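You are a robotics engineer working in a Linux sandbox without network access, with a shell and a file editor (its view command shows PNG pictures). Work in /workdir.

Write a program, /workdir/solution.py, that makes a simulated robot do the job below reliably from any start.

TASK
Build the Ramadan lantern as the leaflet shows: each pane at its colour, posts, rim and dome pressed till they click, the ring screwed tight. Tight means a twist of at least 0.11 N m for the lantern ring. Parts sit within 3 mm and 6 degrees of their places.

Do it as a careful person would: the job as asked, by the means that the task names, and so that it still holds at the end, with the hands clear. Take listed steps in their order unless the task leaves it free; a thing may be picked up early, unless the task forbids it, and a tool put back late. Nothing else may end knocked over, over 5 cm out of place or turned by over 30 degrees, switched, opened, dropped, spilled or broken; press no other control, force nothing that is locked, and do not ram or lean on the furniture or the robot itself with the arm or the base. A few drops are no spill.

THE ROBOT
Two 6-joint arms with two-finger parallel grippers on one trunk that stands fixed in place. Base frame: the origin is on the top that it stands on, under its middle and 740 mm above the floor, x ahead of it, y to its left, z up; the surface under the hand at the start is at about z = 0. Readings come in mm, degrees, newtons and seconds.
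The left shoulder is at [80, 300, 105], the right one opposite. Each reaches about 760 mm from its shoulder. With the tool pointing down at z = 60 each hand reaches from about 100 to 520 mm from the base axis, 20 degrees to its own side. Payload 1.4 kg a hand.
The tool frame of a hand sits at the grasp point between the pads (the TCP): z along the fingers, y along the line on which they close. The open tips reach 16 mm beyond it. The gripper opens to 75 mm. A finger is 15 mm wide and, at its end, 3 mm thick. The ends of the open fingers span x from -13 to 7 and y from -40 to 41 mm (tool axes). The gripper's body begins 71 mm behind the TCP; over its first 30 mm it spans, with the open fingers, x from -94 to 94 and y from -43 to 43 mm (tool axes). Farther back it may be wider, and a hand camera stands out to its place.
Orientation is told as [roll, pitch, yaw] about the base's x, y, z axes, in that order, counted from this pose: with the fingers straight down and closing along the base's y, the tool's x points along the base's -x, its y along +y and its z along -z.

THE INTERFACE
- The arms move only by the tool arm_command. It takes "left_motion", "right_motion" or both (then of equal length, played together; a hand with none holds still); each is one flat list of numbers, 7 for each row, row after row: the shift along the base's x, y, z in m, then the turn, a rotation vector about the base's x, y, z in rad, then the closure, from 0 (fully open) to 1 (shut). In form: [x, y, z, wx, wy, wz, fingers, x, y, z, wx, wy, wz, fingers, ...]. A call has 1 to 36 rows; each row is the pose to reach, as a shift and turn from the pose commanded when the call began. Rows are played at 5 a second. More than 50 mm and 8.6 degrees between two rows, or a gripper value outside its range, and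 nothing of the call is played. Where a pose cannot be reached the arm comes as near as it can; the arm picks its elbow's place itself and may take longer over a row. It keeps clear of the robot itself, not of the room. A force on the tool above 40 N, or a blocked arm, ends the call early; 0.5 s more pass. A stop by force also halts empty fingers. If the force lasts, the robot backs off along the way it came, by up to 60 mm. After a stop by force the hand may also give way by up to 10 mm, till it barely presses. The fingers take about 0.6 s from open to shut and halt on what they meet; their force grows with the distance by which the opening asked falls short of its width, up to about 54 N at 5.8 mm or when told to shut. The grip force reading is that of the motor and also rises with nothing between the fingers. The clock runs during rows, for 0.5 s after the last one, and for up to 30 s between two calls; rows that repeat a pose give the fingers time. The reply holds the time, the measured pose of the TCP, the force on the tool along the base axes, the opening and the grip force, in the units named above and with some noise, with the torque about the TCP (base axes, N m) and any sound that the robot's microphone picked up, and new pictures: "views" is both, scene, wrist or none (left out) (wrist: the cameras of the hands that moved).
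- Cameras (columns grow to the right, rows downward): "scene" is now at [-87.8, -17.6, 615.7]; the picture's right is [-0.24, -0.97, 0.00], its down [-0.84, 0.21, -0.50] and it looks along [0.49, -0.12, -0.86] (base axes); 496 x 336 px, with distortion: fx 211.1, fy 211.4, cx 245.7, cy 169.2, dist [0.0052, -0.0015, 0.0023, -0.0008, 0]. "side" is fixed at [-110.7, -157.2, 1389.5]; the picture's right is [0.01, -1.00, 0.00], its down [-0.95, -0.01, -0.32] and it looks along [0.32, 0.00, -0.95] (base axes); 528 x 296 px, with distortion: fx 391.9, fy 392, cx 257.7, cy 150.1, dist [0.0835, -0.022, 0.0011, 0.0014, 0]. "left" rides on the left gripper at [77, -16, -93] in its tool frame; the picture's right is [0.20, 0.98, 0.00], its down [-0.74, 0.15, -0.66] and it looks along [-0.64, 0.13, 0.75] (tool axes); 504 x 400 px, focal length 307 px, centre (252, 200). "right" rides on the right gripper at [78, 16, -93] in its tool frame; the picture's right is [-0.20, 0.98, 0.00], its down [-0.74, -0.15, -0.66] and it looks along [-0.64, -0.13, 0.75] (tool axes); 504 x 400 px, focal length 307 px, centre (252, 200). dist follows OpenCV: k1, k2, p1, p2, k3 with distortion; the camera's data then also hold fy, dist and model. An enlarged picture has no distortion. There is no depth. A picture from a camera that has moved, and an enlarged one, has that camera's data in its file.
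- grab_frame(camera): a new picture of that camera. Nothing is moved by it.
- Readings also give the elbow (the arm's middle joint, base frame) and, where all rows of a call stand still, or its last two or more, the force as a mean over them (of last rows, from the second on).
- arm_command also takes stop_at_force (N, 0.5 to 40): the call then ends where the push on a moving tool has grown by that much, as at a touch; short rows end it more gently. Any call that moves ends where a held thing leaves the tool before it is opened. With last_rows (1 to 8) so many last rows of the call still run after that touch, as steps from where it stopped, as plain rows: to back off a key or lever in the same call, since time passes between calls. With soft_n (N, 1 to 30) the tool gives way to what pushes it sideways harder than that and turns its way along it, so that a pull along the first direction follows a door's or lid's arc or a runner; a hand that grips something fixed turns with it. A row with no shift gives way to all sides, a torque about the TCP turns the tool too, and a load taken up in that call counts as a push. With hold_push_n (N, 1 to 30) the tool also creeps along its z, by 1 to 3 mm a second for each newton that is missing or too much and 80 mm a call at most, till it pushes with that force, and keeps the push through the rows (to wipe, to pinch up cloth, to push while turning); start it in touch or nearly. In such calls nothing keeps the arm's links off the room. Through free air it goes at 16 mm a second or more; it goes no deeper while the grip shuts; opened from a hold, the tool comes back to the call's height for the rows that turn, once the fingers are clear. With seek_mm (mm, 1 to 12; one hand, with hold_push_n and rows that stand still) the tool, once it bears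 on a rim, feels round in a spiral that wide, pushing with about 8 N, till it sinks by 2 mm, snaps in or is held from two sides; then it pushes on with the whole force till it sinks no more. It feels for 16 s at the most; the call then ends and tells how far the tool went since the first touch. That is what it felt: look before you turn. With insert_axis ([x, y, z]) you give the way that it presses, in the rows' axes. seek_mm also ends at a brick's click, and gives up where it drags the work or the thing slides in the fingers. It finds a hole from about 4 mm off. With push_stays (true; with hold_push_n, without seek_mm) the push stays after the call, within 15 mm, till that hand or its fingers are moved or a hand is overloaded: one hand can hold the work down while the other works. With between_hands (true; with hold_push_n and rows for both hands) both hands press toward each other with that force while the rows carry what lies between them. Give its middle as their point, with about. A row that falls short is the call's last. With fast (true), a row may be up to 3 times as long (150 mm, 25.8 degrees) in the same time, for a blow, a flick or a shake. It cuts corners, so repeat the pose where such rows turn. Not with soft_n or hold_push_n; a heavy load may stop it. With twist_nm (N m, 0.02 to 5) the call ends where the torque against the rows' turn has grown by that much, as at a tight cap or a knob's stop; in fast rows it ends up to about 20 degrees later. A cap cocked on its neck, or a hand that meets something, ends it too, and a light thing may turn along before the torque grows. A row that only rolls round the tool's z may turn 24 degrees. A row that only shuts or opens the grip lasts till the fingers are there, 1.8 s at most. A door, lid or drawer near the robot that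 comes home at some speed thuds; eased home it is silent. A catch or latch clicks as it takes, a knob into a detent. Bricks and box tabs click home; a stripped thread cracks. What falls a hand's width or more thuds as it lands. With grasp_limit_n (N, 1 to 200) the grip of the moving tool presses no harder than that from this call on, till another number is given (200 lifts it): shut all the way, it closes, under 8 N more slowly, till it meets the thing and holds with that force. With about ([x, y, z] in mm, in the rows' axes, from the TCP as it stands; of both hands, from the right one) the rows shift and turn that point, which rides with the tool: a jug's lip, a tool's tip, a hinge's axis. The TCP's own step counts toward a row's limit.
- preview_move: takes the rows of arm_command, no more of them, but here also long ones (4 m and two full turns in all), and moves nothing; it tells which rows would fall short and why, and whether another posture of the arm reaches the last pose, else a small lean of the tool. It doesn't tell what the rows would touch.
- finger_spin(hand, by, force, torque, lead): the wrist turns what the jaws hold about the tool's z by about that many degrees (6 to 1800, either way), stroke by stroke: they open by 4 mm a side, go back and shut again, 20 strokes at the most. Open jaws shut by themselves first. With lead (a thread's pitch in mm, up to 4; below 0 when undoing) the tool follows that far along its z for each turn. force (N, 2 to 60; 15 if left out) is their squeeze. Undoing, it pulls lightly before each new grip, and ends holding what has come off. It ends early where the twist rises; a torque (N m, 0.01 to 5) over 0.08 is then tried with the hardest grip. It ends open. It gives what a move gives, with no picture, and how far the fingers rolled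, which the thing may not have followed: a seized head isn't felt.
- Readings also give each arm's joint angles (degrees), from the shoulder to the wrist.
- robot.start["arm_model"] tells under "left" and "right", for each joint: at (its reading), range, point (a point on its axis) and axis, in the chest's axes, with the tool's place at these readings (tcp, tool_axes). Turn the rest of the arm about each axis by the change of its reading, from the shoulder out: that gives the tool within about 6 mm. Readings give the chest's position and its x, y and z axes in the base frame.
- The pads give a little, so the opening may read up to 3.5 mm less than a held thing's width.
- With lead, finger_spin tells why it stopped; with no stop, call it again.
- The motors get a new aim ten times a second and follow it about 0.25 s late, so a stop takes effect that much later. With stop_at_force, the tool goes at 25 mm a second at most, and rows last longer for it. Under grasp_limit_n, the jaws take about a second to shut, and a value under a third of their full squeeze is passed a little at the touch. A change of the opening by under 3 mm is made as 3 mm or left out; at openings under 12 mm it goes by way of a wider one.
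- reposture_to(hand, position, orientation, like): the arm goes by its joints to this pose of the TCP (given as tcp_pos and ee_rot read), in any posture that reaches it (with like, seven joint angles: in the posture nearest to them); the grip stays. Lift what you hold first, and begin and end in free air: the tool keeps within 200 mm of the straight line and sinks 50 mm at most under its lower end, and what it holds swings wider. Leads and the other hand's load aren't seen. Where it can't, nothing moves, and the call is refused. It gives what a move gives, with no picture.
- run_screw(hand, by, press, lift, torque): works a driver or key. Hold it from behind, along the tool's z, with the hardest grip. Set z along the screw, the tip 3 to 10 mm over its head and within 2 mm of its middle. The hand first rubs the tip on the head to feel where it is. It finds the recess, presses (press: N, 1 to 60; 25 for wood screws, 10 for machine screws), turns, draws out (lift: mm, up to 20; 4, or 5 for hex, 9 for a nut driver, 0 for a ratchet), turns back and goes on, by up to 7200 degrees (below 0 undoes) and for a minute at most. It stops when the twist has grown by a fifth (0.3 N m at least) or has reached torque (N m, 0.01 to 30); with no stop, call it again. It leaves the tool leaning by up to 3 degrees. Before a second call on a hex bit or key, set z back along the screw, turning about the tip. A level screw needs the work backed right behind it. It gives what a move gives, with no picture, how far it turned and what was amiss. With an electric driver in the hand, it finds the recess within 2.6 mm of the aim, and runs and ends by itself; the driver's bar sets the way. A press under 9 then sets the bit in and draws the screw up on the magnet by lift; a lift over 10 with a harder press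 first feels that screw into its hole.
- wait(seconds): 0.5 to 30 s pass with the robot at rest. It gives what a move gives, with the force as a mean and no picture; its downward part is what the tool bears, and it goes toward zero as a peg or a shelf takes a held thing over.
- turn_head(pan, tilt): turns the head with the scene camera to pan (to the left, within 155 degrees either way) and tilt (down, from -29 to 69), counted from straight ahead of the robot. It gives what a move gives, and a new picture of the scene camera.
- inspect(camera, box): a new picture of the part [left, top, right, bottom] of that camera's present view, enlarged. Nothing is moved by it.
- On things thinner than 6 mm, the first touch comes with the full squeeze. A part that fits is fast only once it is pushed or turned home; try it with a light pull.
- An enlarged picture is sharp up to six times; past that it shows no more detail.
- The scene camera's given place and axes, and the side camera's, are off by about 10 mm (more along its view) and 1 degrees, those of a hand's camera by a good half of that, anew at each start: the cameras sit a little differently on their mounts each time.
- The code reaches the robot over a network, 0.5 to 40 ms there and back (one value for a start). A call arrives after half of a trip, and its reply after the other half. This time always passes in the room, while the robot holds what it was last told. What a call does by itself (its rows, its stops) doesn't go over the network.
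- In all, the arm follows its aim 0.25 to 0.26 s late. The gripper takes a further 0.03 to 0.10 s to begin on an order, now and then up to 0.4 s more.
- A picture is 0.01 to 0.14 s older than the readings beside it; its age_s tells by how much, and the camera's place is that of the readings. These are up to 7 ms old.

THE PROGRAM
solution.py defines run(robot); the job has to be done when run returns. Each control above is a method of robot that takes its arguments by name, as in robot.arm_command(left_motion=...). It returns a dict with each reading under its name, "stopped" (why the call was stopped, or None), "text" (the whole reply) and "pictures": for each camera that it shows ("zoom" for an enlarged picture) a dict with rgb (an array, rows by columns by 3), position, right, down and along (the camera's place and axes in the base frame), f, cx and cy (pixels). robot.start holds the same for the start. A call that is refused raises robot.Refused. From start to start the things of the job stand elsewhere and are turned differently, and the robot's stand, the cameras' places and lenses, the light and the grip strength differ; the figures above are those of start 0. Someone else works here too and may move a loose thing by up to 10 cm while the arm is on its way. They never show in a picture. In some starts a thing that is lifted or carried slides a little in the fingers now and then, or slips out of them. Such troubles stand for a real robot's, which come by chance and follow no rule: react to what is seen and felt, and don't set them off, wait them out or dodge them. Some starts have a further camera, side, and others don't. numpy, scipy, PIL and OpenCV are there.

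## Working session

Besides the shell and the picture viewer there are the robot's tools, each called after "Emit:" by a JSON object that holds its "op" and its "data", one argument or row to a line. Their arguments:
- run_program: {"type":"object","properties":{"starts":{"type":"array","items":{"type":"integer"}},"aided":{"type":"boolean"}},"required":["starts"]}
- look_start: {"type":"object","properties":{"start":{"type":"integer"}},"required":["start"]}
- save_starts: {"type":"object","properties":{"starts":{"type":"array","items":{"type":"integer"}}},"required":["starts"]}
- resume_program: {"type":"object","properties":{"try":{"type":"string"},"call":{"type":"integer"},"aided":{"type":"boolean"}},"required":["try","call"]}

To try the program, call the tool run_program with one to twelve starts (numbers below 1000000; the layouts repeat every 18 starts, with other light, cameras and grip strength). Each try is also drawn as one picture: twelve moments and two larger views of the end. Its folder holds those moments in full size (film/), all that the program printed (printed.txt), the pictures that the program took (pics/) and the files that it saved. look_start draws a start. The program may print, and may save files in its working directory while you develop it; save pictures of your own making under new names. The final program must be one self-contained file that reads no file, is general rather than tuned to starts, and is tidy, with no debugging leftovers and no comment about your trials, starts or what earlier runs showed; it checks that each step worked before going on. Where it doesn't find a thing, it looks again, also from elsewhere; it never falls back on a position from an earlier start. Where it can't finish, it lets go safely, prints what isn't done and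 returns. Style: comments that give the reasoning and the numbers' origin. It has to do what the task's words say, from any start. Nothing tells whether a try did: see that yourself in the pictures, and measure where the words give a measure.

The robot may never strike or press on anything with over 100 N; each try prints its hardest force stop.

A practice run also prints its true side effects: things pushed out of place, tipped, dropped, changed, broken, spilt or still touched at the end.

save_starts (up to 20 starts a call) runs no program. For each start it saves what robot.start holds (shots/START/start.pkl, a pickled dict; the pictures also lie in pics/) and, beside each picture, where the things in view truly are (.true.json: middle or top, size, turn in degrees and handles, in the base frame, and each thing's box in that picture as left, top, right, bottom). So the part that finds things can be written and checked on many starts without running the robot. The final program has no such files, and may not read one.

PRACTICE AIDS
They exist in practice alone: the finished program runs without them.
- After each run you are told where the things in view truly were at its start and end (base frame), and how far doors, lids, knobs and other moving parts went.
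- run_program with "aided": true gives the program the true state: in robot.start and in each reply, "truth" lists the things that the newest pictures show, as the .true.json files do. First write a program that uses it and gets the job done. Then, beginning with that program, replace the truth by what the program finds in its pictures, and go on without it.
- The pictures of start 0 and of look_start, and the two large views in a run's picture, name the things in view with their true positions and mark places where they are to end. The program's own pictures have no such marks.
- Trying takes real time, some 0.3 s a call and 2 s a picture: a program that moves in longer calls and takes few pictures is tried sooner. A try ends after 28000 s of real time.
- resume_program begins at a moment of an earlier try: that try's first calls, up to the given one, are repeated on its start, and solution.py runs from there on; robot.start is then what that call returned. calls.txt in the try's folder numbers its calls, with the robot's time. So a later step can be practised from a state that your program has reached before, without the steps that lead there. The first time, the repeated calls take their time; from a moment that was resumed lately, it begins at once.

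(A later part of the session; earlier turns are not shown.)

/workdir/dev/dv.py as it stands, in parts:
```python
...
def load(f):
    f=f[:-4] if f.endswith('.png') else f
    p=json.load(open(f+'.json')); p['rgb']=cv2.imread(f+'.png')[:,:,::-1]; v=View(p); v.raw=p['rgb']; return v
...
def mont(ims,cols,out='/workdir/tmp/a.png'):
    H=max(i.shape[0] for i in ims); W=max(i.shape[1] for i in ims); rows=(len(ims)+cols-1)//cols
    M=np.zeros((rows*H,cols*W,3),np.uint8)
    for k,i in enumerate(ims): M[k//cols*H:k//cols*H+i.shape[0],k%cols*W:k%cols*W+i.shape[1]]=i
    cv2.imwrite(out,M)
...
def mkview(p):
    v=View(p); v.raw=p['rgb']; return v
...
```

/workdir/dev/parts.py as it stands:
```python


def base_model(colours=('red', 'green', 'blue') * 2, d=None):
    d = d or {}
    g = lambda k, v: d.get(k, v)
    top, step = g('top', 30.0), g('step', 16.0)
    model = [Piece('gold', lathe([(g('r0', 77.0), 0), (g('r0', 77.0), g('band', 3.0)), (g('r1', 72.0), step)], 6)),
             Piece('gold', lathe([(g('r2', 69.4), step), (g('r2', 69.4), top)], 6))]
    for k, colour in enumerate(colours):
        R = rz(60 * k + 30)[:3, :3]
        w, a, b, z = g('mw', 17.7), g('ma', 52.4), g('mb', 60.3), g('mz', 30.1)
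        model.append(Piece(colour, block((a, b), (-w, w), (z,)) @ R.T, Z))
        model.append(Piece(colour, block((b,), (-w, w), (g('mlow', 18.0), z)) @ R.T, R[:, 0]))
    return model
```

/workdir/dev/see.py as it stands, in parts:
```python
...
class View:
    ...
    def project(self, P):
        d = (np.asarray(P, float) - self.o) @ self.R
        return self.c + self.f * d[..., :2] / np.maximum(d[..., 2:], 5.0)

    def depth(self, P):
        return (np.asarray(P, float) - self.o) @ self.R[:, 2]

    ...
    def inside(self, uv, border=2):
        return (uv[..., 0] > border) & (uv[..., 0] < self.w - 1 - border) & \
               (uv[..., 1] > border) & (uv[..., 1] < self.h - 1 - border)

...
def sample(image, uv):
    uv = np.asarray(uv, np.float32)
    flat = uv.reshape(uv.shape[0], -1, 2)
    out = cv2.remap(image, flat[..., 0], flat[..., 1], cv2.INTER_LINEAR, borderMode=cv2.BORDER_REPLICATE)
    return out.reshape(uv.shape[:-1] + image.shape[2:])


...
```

Emit:
{"op": "run_program", "data": {
  "starts": [3,4,7,10,12,13,15,17],
  "aided": true
}}

```text
start 3: the program ran to its end; ended at 32 s after 29 calls; force stops 0; side effects: none; picture: runs/014_start3/film.png
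truly, at the start (base frame, mm): lantern base middle [257.0, 16.0, 19.0], turned 168.0 degrees; lantern candle middle [284.0, 441.0, 29.0], turned 124.0 degrees; red pane middle [471.0, 497.0, 56.0], turned -11.0 degrees; green pane middle [456.0, 419.0, 56.0], turned -11.0 degrees; blue pane middle [441.0, 340.0, 56.0], turned -11.0 degrees; red pane middle [464.0, 458.0, 56.0], turned -11.0 degrees; green pane middle [448.0, 379.0, 56.0], turned -11.0 degrees; blue pane middle [433.0, 301.0, 56.0], turned -11.0 degrees; lantern crown middle [352.0, -250.0, 6.0], turned -19.0 degrees; lantern post middle [453.0, 240.0, 54.0], turned -90.0 degrees; lantern post middle [453.0, 200.0, 54.0], turned -90.0 degrees; lantern post middle [453.0, 160.0, 54.0], turned -90.0 degrees; lantern post middle [453.0, 120.0, 54.0], turned -90.0 degrees; lantern post middle [453.0, 80.0, 54.0], turned -90.0 degrees; lantern post middle [453.0, 40.0, 54.0], turned -90.0 degrees; lantern rim middle [230.0, 259.0, 8.0], turned 95.0 degrees
truly, at the end (base frame, mm): lantern base middle [257.0, 16.0, 19.0], turned 168.0 degrees; lantern candle middle [284.0, 441.0, 29.0], turned 124.0 degrees; red pane middle [471.0, 497.0, 56.0], turned -11.0 degrees; green pane middle [456.0, 419.0, 56.0], turned -11.0 degrees; blue pane middle [441.0, 340.0, 56.0], turned -11.0 degrees; red pane middle [464.0, 458.0, 56.0], turned -11.0 degrees; green pane middle [448.0, 379.0, 56.0], turned -11.0 degrees; blue pane middle [433.0, 301.0, 56.0], turned -11.0 degrees; lantern crown middle [352.0, -250.0, 6.0], turned -19.0 degrees; lantern post middle [453.0, 240.0, 54.0], turned -90.0 degrees; lantern post middle [453.0, 200.0, 54.0], turned -90.0 degrees; lantern post middle [453.0, 160.0, 54.0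], turned -90.0 degrees; lantern post middle [453.0, 120.0, 54.0], turned -90.0 degrees; lantern post middle [453.0, 80.0, 54.0], turned -90.0 degrees; lantern post middle [453.0, 40.0, 54.0], turned -90.0 degrees; lantern rim middle [230.0, 259.0, 8.0], turned 95.0 degrees
STOP stopped in row 4 (right hand): the arm was blocked (forearm on something outside); the commanded pose is now the measured one

start 4: the program ran to its end; ended at 33 s after 29 calls; force stops 0; side effects: none; picture: runs/014_start4/film.png
truly, at the start (base frame, mm): lantern base middle [313.0, -123.0, 19.0], turned 115.0 degrees; lantern candle middle [408.0, 395.0, 29.0], turned -99.0 degrees; red pane middle [474.0, 304.0, 56.0], turned 2.0 degrees; green pane middle [477.0, 224.0, 56.0], turned 2.0 degrees; blue pane middle [480.0, 145.0, 56.0], turned 2.0 degrees; red pane middle [476.0, 264.0, 56.0], turned 2.0 degrees; green pane middle [478.0, 185.0, 56.0], turned 2.0 degrees; blue pane middle [481.0, 105.0, 56.0], turned 2.0 degrees; lantern crown middle [336.0, -607.0, 6.0], turned -35.0 degrees; lantern post middle [453.0, 40.0, 54.0], turned -90.0 degrees; lantern post middle [453.0, 0.0, 54.0], turned -90.0 degrees; lantern post middle [453.0, -40.0, 54.0], turned -90.0 degrees; lantern post middle [453.0, -80.0, 54.0], turned -90.0 degrees; lantern post middle [453.0, -120.0, 54.0], turned -90.0 degrees; lantern post middle [453.0, -160.0, 54.0], turned -90.0 degrees; lantern rim middle [219.0, 78.0, 8.0], turned 111.0 degrees
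truly, at the end (base frame, mm): lantern base middle [313.0, -123.0, 19.0], turned 115.0 degrees; lantern candle middle [408.0, 395.0, 29.0], turned -99.0 degrees; red pane middle [474.0, 304.0, 56.0], turned 2.0 degrees; green pane middle [477.0, 224.0, 56.0], turned 2.0 degrees; blue pane middle [480.0, 145.0, 56.0], turned 2.0 degrees; red pane middle [476.0, 264.0, 56.0], turned 2.0 degrees; green pane middle [478.0, 185.0, 56.0], turned 2.0 degrees; blue pane middle [481.0, 105.0, 56.0], turned 2.0 degrees; lantern crown middle [336.0, -607.0, 6.0], turned -35.0 degrees; lantern post middle [453.0, 40.0, 54.0], turned -90.0 degrees; lantern post middle [453.0, 0.0, 54.0], turned -90.0 degrees; lantern post middle [453.0, -40.0, 54.0], turned -90.0 degrees; lantern post middle [453.0, -80.0, 54.0], turned -90.0 degrees; lantern post middle [453.0, -120.0, 54.0], turned -90.0 degrees; lantern post middle [453.0, -160.0, 54.0], turned -90.0 degrees; lantern rim middle [219.0, 78.0, 8.0], turned 111.0 degrees

start 7: the program ran to its end; ended at 33 s after 29 calls; force stops 0; side effects: none; picture: runs/014_start7/film.png
truly, at the start (base frame, mm): lantern base middle [240.0, -121.0, 19.0], turned -20.0 degrees; lantern candle middle [514.0, 118.0, 29.0], turned -102.0 degrees; red pane middle [448.0, 348.0, 56.0], turned 0.0 degrees; green pane middle [448.0, 268.0, 56.0], turned 0.0 degrees; blue pane middle [448.0, 188.0, 56.0], turned 0.0 degrees; red pane middle [448.0, 308.0, 56.0], turned 0.0 degrees; green pane middle [448.0, 228.0, 56.0], turned 0.0 degrees; blue pane middle [448.0, 148.0, 56.0], turned 0.0 degrees; lantern crown middle [359.0, -493.0, 6.0], turned 47.0 degrees; lantern post middle [453.0, 40.0, 54.0], turned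 -90.0 degrees; lantern post middle [453.0, 0.0, 54.0], turned -90.0 degrees; lantern post middle [453.0, -40.0, 54.0], turned -90.0 degrees; lantern post middle [453.0, -80.0, 54.0], turned -90.0 degrees; lantern post middle [453.0, -120.0, 54.0], turned -90.0 degrees; lantern post middle [453.0, -160.0, 54.0], turned -90.0 degrees; lantern rim middle [326.0, 75.0, 8.0], turned -81.0 degrees
truly, at the end (base frame, mm): lantern base middle [240.0, -121.0, 19.0], turned -20.0 degrees; lantern candle middle [514.0, 118.0, 29.0], turned -102.0 degrees; red pane middle [448.0, 348.0, 56.0], turned 0.0 degrees; green pane middle [448.0, 268.0, 56.0], turned 0.0 degrees; blue pane middle [448.0, 188.0, 56.0], turned 0.0 degrees; red pane middle [448.0, 308.0, 56.0], turned 0.0 degrees; green pane middle [448.0, 228.0, 56.0], turned 0.0 degrees; blue pane middle [448.0, 148.0, 56.0], turned 0.0 degrees; lantern crown middle [359.0, -493.0, 6.0], turned 47.0 degrees; lantern post middle [453.0, 40.0, 54.0], turned -90.0 degrees; lantern post middle [453.0, 0.0, 54.0], turned -90.0 degrees; lantern post middle [453.0, -40.0, 54.0], turned -90.0 degrees; lantern post middle [453.0, -80.0, 54.0], turned -90.0 degrees; lantern post middle [453.0, -120.0, 54.0], turned -90.0 degrees; lantern post middle [453.0, -160.0, 54.0], turned -90.0 degrees; lantern rim middle [326.0, 75.0, 8.0], turned -81.0 degrees

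start 10: the program ran to its end; ended at 33 s after 29 calls; force stops 0; side effects: none; picture: runs/014_start10/film.png
truly, at the start (base frame, mm): lantern base middle [247.0, -101.0, 19.0], turned 174.0 degrees; lantern candle middle [515.0, 198.0, 29.0], turned 5.0 degrees; red pane middle [434.0, 369.0, 56.0], turned 5.0 degrees; green pane middle [442.0, 290.0, 56.0], turned 5.0 degrees; blue pane middle [450.0, 210.0, 56.0], turned 5.0 degrees; red pane middle [438.0, 330.0, 56.0], turned 5.0 degrees; green pane middle [446.0, 250.0, 56.0], turned 5.0 degrees; blue pane middle [453.0, 170.0, 56.0], turned 5.0 degrees; lantern crown middle [324.0, -412.0, 6.0], turned -75.0 degrees; lantern post middle [451.0, 91.0, 54.0], turned -91.0 degrees; lantern post middle [450.0, 51.0, 54.0], turned -91.0 degrees; lantern post middle [449.0, 11.0, 54.0], turned -91.0 degrees; lantern post middle [448.0, -29.0, 54.0], turned -91.0 degrees; lantern post middle [447.0, -69.0, 54.0], turned -91.0 degrees; lantern post middle [446.0, -109.0, 54.0], turned -91.0 degrees; lantern rim middle [279.0, 132.0, 8.0], turned 151.0 degrees
truly, at the end (base frame, mm): lantern base middle [247.0, -101.0, 19.0], turned 174.0 degrees; lantern candle middle [515.0, 198.0, 29.0], turned 5.0 degrees; red pane middle [434.0, 369.0, 56.0], turned 5.0 degrees; green pane middle [442.0, 290.0, 56.0], turned 5.0 degrees; blue pane middle [450.0, 210.0, 56.0], turned 5.0 degrees; red pane middle [438.0, 330.0, 56.0], turned 5.0 degrees; green pane middle [446.0, 250.0, 56.0], turned 5.0 degrees; blue pane middle [453.0, 170.0, 56.0], turned 5.0 degrees; lantern crown middle [324.0, -412.0, 6.0], turned -75.0 degrees; lantern post middle [451.0, 91.0, 54.0], turned -91.0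 degrees; lantern post middle [450.0, 51.0, 54.0], turned -91.0 degrees; lantern post middle [449.0, 11.0, 54.0], turned -91.0 degrees; lantern post middle [448.0, -29.0, 54.0], turned -91.0 degrees; lantern post middle [447.0, -69.0, 54.0], turned -91.0 degrees; lantern post middle [446.0, -109.0, 54.0], turned -91.0 degrees; lantern rim middle [279.0, 132.0, 8.0], turned 151.0 degrees

start 12: the program ran to its end; ended at 33 s after 29 calls; force stops 0; side effects: none; picture: runs/014_start12/film.png
truly, at the start (base frame, mm): lantern base middle [335.0, -110.0, 19.0], turned -87.0 degrees; lantern candle middle [337.0, 400.0, 29.0], turned -149.0 degrees; red pane middle [461.0, 346.0, 56.0], turned 10.0 degrees; green pane middle [475.0, 268.0, 56.0], turned 10.0 degrees; blue pane middle [488.0, 189.0, 56.0], turned 10.0 degrees; red pane middle [468.0, 307.0, 56.0], turned 10.0 degrees; green pane middle [481.0, 228.0, 56.0], turned 10.0 degrees; blue pane middle [495.0, 149.0, 56.0], turned 10.0 degrees; lantern crown middle [174.0, -211.0, 6.0], turned -109.0 degrees; lantern post middle [452.0, 92.0, 54.0], turned -92.0 degrees; lantern post middle [451.0, 52.0, 54.0], turned -92.0 degrees; lantern post middle [449.0, 12.0, 54.0], turned -92.0 degrees; lantern post middle [448.0, -28.0, 54.0], turned -92.0 degrees; lantern post middle [447.0, -68.0, 54.0], turned -92.0 degrees; lantern post middle [445.0, -108.0, 54.0], turned -92.0 degrees; lantern rim middle [295.0, 138.0, 8.0], turned 111.0 degrees
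truly, at the end (base frame, mm): lantern base middle [335.0, -110.0, 19.0], turned -87.0 degrees; lantern candle middle [337.0, 400.0, 29.0], turned -149.0 degrees; red pane middle [461.0, 346.0, 56.0], turned 10.0 degrees; green pane middle [475.0, 268.0, 56.0], turned 10.0 degrees; blue pane middle [488.0, 189.0, 56.0], turned 10.0 degrees; red pane middle [468.0, 307.0, 56.0], turned 10.0 degrees; green pane middle [481.0, 228.0, 56.0], turned 10.0 degrees; blue pane middle [495.0, 149.0, 56.0], turned 10.0 degrees; lantern crown middle [174.0, -211.0, 6.0], turned -109.0 degrees; lantern post middle [452.0, 92.0, 54.0], turned -92.0 degrees; lantern post middle [451.0, 52.0, 54.0], turned -92.0 degrees; lantern post middle [449.0, 12.0, 54.0], turned -92.0 degrees; lantern post middle [448.0, -28.0, 54.0], turned -92.0 degrees; lantern post middle [447.0, -68.0, 54.0], turned -92.0 degrees; lantern post middle [445.0, -108.0, 54.0], turned -92.0 degrees; lantern rim middle [295.0, 138.0, 8.0], turned 111.0 degrees

start 13: the program ran to its end; ended at 33 s after 29 calls; force stops 0; side effects: none; picture: runs/014_start13/film.png
truly, at the start (base frame, mm): lantern base middle [186.0, -69.0, 19.0], turned 11.0 degrees; lantern candle middle [310.0, -28.0, 29.0], turned 124.0 degrees; red pane middle [392.0, 357.0, 56.0], turned -9.0 degrees; green pane middle [379.0, 278.0, 56.0], turned -9.0 degrees; blue pane middle [367.0, 199.0, 56.0], turned -9.0 degrees; red pane middle [385.0, 318.0, 56.0], turned -9.0 degrees; green pane middle [373.0, 239.0, 56.0], turned -9.0 degrees; blue pane middle [360.0, 160.0, 56.0], turned -9.0 degrees; lantern crown middle [310.0, -143.0, 6.0], turned -81.0 degrees; lantern post middle [450.0, 91.0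, 54.0], turned -94.0 degrees; lantern post middle [447.0, 51.0, 54.0], turned -94.0 degrees; lantern post middle [444.0, 11.0, 54.0], turned -94.0 degrees; lantern post middle [442.0, -29.0, 54.0], turned -94.0 degrees; lantern post middle [439.0, -69.0, 54.0], turned -94.0 degrees; lantern post middle [437.0, -109.0, 54.0], turned -94.0 degrees; lantern rim middle [221.0, 149.0, 8.0], turned -86.0 degrees
truly, at the end (base frame, mm): lantern base middle [186.0, -69.0, 19.0], turned 11.0 degrees; lantern candle middle [310.0, -28.0, 29.0], turned 124.0 degrees; red pane middle [392.0, 357.0, 56.0], turned -9.0 degrees; green pane middle [379.0, 278.0, 56.0], turned -9.0 degrees; blue pane middle [367.0, 199.0, 56.0], turned -9.0 degrees; red pane middle [385.0, 318.0, 56.0], turned -9.0 degrees; green pane middle [373.0, 239.0, 56.0], turned -9.0 degrees; blue pane middle [360.0, 160.0, 56.0], turned -9.0 degrees; lantern crown middle [310.0, -143.0, 6.0], turned -81.0 degrees; lantern post middle [450.0, 91.0, 54.0], turned -94.0 degrees; lantern post middle [447.0, 51.0, 54.0], turned -94.0 degrees; lantern post middle [444.0, 11.0, 54.0], turned -94.0 degrees; lantern post middle [442.0, -29.0, 54.0], turned -94.0 degrees; lantern post middle [439.0, -69.0, 54.0], turned -94.0 degrees; lantern post middle [437.0, -109.0, 54.0], turned -94.0 degrees; lantern rim middle [221.0, 149.0, 8.0], turned -86.0 degrees

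start 15: the program ran to its end; ended at 34 s after 29 calls; force stops 0; side effects: none; picture: runs/014_start15/film.png
truly, at the start (base frame, mm): lantern base middle [313.0, -78.0, 19.0], turned -109.0 degrees; lantern candle middle [509.0, 359.0, 29.0], turned 2.0 degrees; red pane middle [437.0, 400.0, 56.0], turned -22.0 degrees; green pane middle [407.0, 325.0, 56.0], turned -22.0 degrees; blue pane middle [377.0, 251.0, 56.0], turned -22.0 degrees; red pane middle [422.0, 363.0, 56.0], turned -22.0 degrees; green pane middle [392.0, 288.0, 56.0], turned -22.0 degrees; blue pane middle [362.0, 214.0, 56.0], turned -22.0 degrees; lantern crown middle [195.0, -419.0, 6.0], turned -41.0 degrees; lantern post middle [453.0, 90.0, 54.0], turned -90.0 degrees; lantern post middle [453.0, 50.0, 54.0], turned -90.0 degrees; lantern post middle [453.0, 10.0, 54.0], turned -90.0 degrees; lantern post middle [453.0, -30.0, 54.0], turned -90.0 degrees; lantern post middle [453.0, -70.0, 54.0], turned -90.0 degrees; lantern post middle [453.0, -110.0, 54.0], turned -90.0 degrees; lantern rim middle [335.0, 100.0, 8.0], turned -90.0 degrees
truly, at the end (base frame, mm): lantern base middle [313.0, -78.0, 19.0], turned -109.0 degrees; lantern candle middle [509.0, 359.0, 29.0], turned 2.0 degrees; red pane middle [437.0, 400.0, 56.0], turned -22.0 degrees; green pane middle [407.0, 325.0, 56.0], turned -22.0 degrees; blue pane middle [377.0, 251.0, 56.0], turned -22.0 degrees; red pane middle [422.0, 363.0, 56.0], turned -22.0 degrees; green pane middle [392.0, 288.0, 56.0], turned -22.0 degrees; blue pane middle [362.0, 214.0, 56.0], turned -22.0 degrees; lantern crown middle [195.0, -419.0, 6.0], turned -41.0 degrees; lantern post middle [453.0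, 90.0, 54.0], turned -90.0 degrees; lantern post middle [453.0, 50.0, 54.0], turned -90.0 degrees; lantern post middle [453.0, 10.0, 54.0], turned -90.0 degrees; lantern post middle [453.0, -30.0, 54.0], turned -90.0 degrees; lantern post middle [453.0, -70.0, 54.0], turned -90.0 degrees; lantern post middle [453.0, -110.0, 54.0], turned -90.0 degrees; lantern rim middle [335.0, 100.0, 8.0], turned -90.0 degrees

start 17: the program ran to its end; ended at 34 s after 29 calls; force stops 0; side effects: none; picture: runs/014_start17/film.png
truly, at the start (base frame, mm): lantern base middle [315.0, -125.0, 19.0], turned -100.0 degrees; lantern candle middle [518.0, 267.0, 29.0], turned 108.0 degrees; red pane middle [446.0, 340.0, 56.0], turned 1.0 degrees; green pane middle [448.0, 260.0, 56.0], turned 1.0 degrees; blue pane middle [450.0, 180.0, 56.0], turned 1.0 degrees; red pane middle [447.0, 300.0, 56.0], turned 1.0 degrees; green pane middle [449.0, 220.0, 56.0], turned 1.0 degrees; blue pane middle [451.0, 140.0, 56.0], turned 1.0 degrees; lantern crown middle [352.0, -279.0, 6.0], turned -8.0 degrees; lantern post middle [453.0, 40.0, 54.0], turned -90.0 degrees; lantern post middle [453.0, 0.0, 54.0], turned -90.0 degrees; lantern post middle [453.0, -40.0, 54.0], turned -90.0 degrees; lantern post middle [453.0, -80.0, 54.0], turned -90.0 degrees; lantern post middle [453.0, -120.0, 54.0], turned -90.0 degrees; lantern post middle [453.0, -160.0, 54.0], turned -90.0 degrees; lantern rim middle [189.0, 49.0, 8.0], turned 7.0 degrees
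truly, at the end (base frame, mm): lantern base middle [315.0, -125.0, 19.0], turned -100.0 degrees; lantern candle middle [518.0, 267.0, 29.0], turned 108.0 degrees; red pane middle [446.0, 340.0, 56.0], turned 1.0 degrees; green pane middle [448.0, 260.0, 56.0], turned 1.0 degrees; blue pane middle [450.0, 180.0, 56.0], turned 1.0 degrees; red pane middle [447.0, 300.0, 56.0], turned 1.0 degrees; green pane middle [449.0, 220.0, 56.0], turned 1.0 degrees; blue pane middle [451.0, 140.0, 56.0], turned 1.0 degrees; lantern crown middle [352.0, -279.0, 6.0], turned -8.0 degrees; lantern post middle [453.0, 40.0, 54.0], turned -90.0 degrees; lantern post middle [453.0, 0.0, 54.0], turned -90.0 degrees; lantern post middle [453.0, -40.0, 54.0], turned -90.0 degrees; lantern post middle [453.0, -80.0, 54.0], turned -90.0 degrees; lantern post middle [453.0, -120.0, 54.0], turned -90.0 degrees; lantern post middle [453.0, -160.0, 54.0], turned -90.0 degrees; lantern rim middle [189.0, 49.0, 8.0], turned 7.0 degrees
```

```bash
cd /workdir && cat > tmp/an6.py <<'E'
exec(open('dev/dv.py').read())
ims=[]
for st in (3,4,7,10,12,13,15,17):
    log=pickle.load(open(f'runs/014_start{st}/log.pkl','rb'))
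    e=[e for e in log if e['tag']=='full'][0]; ims.append(e['pic']['rgb'][:,:,::-1])
mont(ims,4)
log=pickle.load(open(f'runs/014_start17/log.pkl','rb'))
mont([cv2.resize(e['pic']['rgb'][:,:,::-1],None,fx=.62,fy=.62,interpolation=cv2.INTER_AREA) for e in log if e['tag'] in('tile','sweep','fing','start')],6,'tmp/b.png')
E
python3 tmp/an6.py
```

```text
(no output)
```

View /workdir/tmp/a.png

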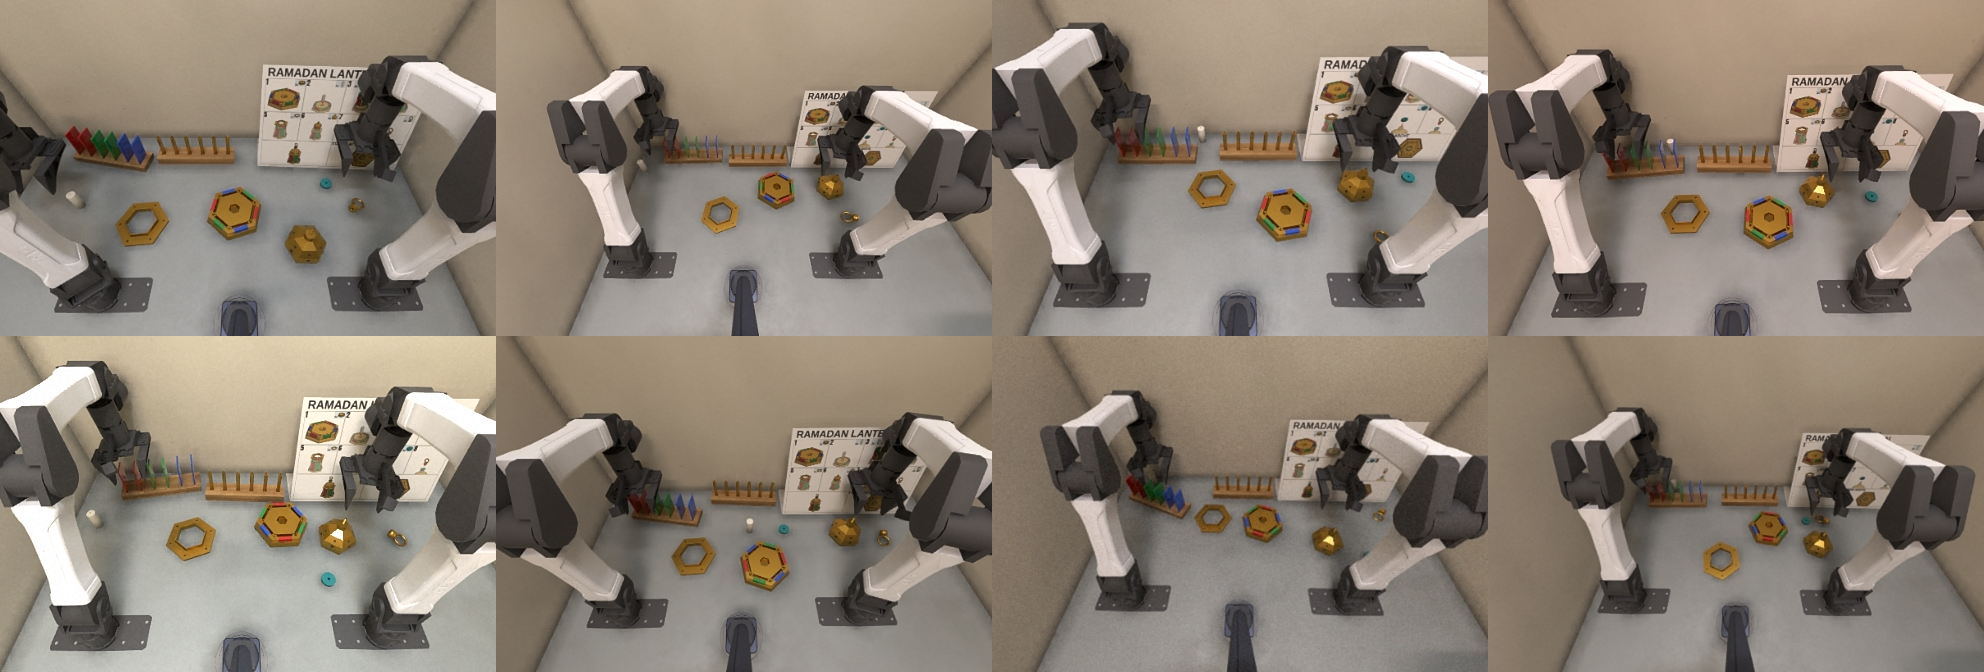

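View /workdir/tmp/b.png

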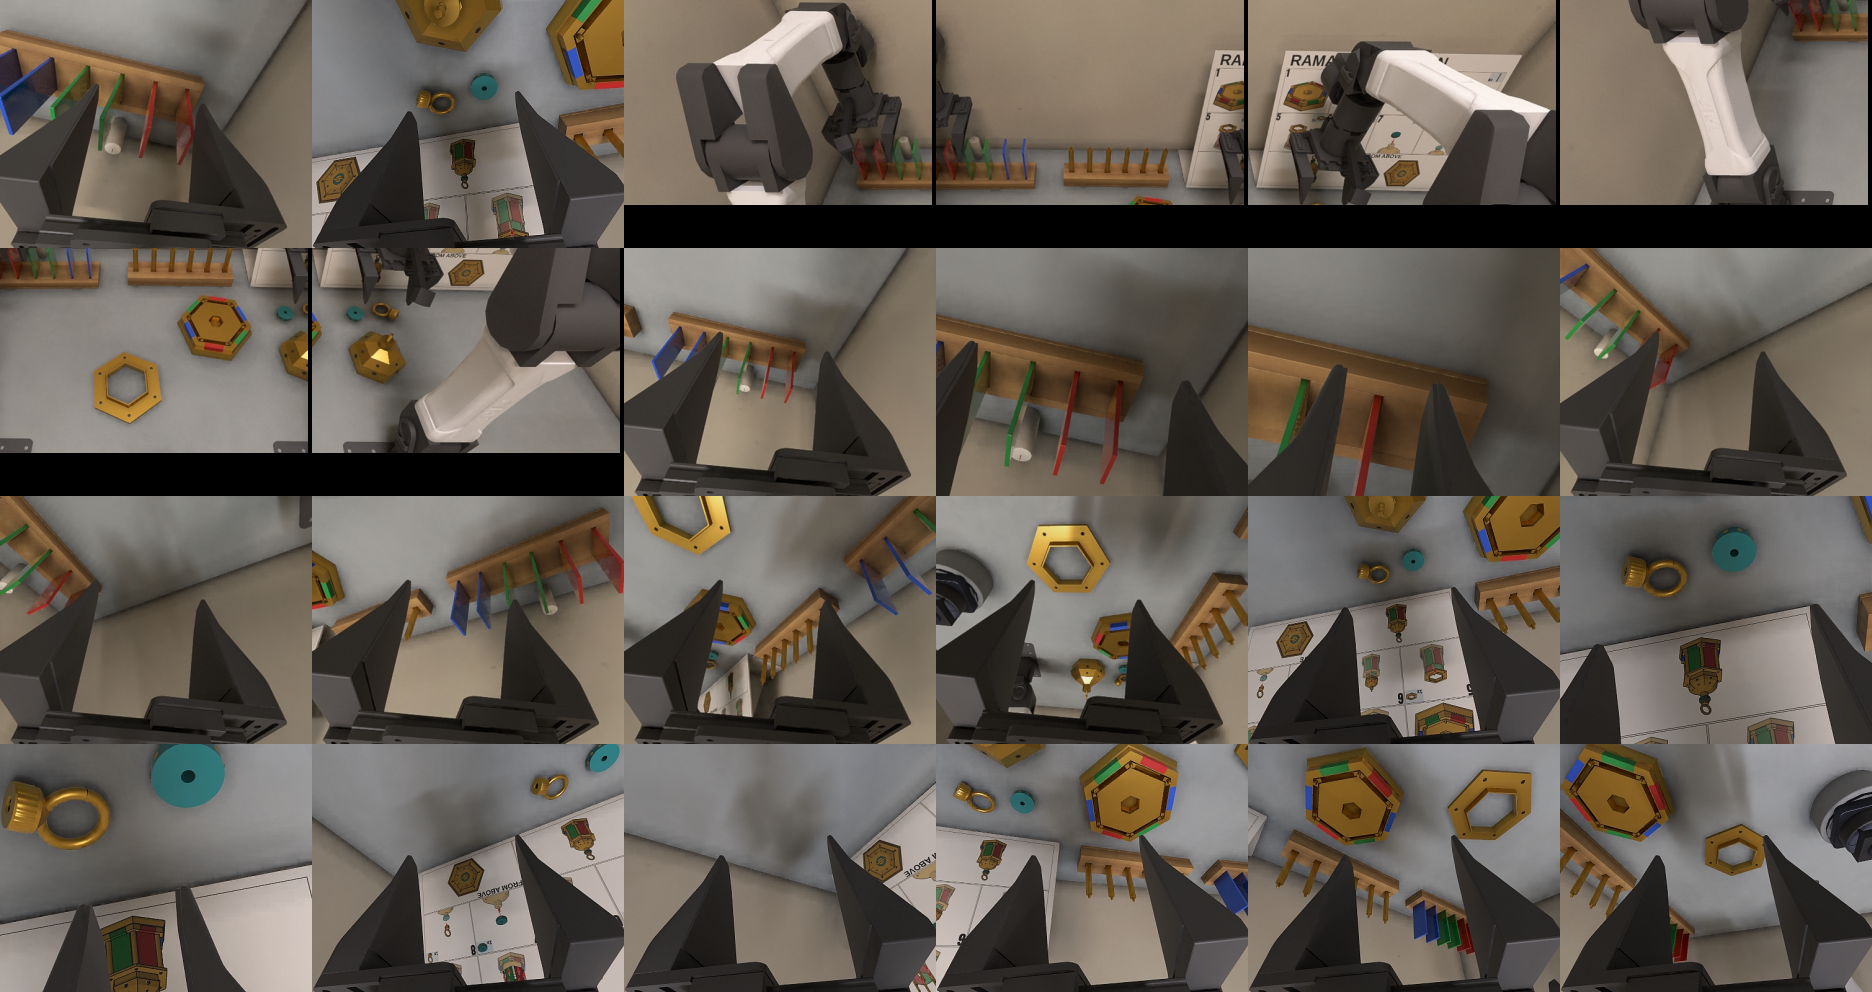

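```bash
cd /workdir && cat > tmp/an7.py <<'E'
exec(open('dev/dv.py').read())
ims=[]
for st,idx in ((3,2),(4,9),(7,14),(10,9),(12,14),(13,7),(15,9),(17,2)):
    log=pickle.load(open(f'runs/014_start{st}/log.pkl','rb'))
    v=mkview(log[idx]['pic']); u,vv,l=v.uvl
    g=np.stack(np.meshgrid(np.linspace(80,400,30),np.linspace(-380,380,60),[0.]),-1).reshape(-1,3)
    uv=v.project(g); uv=uv[v.inside(uv)&(v.depth(g)>50)]
    S=np.stack([sample(a,uv) for a in v.uvl],1); S=S[(abs(S[:,0])<.25)&(abs(S[:,1])<.25)&(S[:,2]>4.2)]
    m=np.median(S,0); print(st,m,len(S),S.std(0))
    w=cv2.GaussianBlur(u+vv-m[0]-m[1],(0,0),1)
    ims+=[v.raw[:,:,::-1],cv2.applyColorMap(np.clip((w+.1)*255/.5,0,255).astype(np.uint8),cv2.COLORMAP_TURBO)]
mont([cv2.resize(i,None,fx=.85,fy=.85,interpolation=cv2.INTER_AREA) for i in ims],4)
E
python3 tmp/an7.py
```

```text
3 [0.   0.02 4.95] 1475 [0.02 0.03 0.18]
4 [0.07 0.08 5.  ] 240 [0.02 0.03 0.21]
7 [0.03 0.02 5.04] 269 [0.02 0.02 0.16]
10 [-0.    0.02  5.07] 221 [0.02 0.03 0.22]
12 [0.03 0.06 4.9 ] 229 [0.02 0.02 0.16]
13 [0.03 0.05 4.91] 872 [0.02 0.03 0.12]
15 [0.1  0.1  4.87] 155 [0.02 0.03 0.21]
17 [0.03 0.04 4.82] 1439 [0.02 0.03 0.2 ]
```

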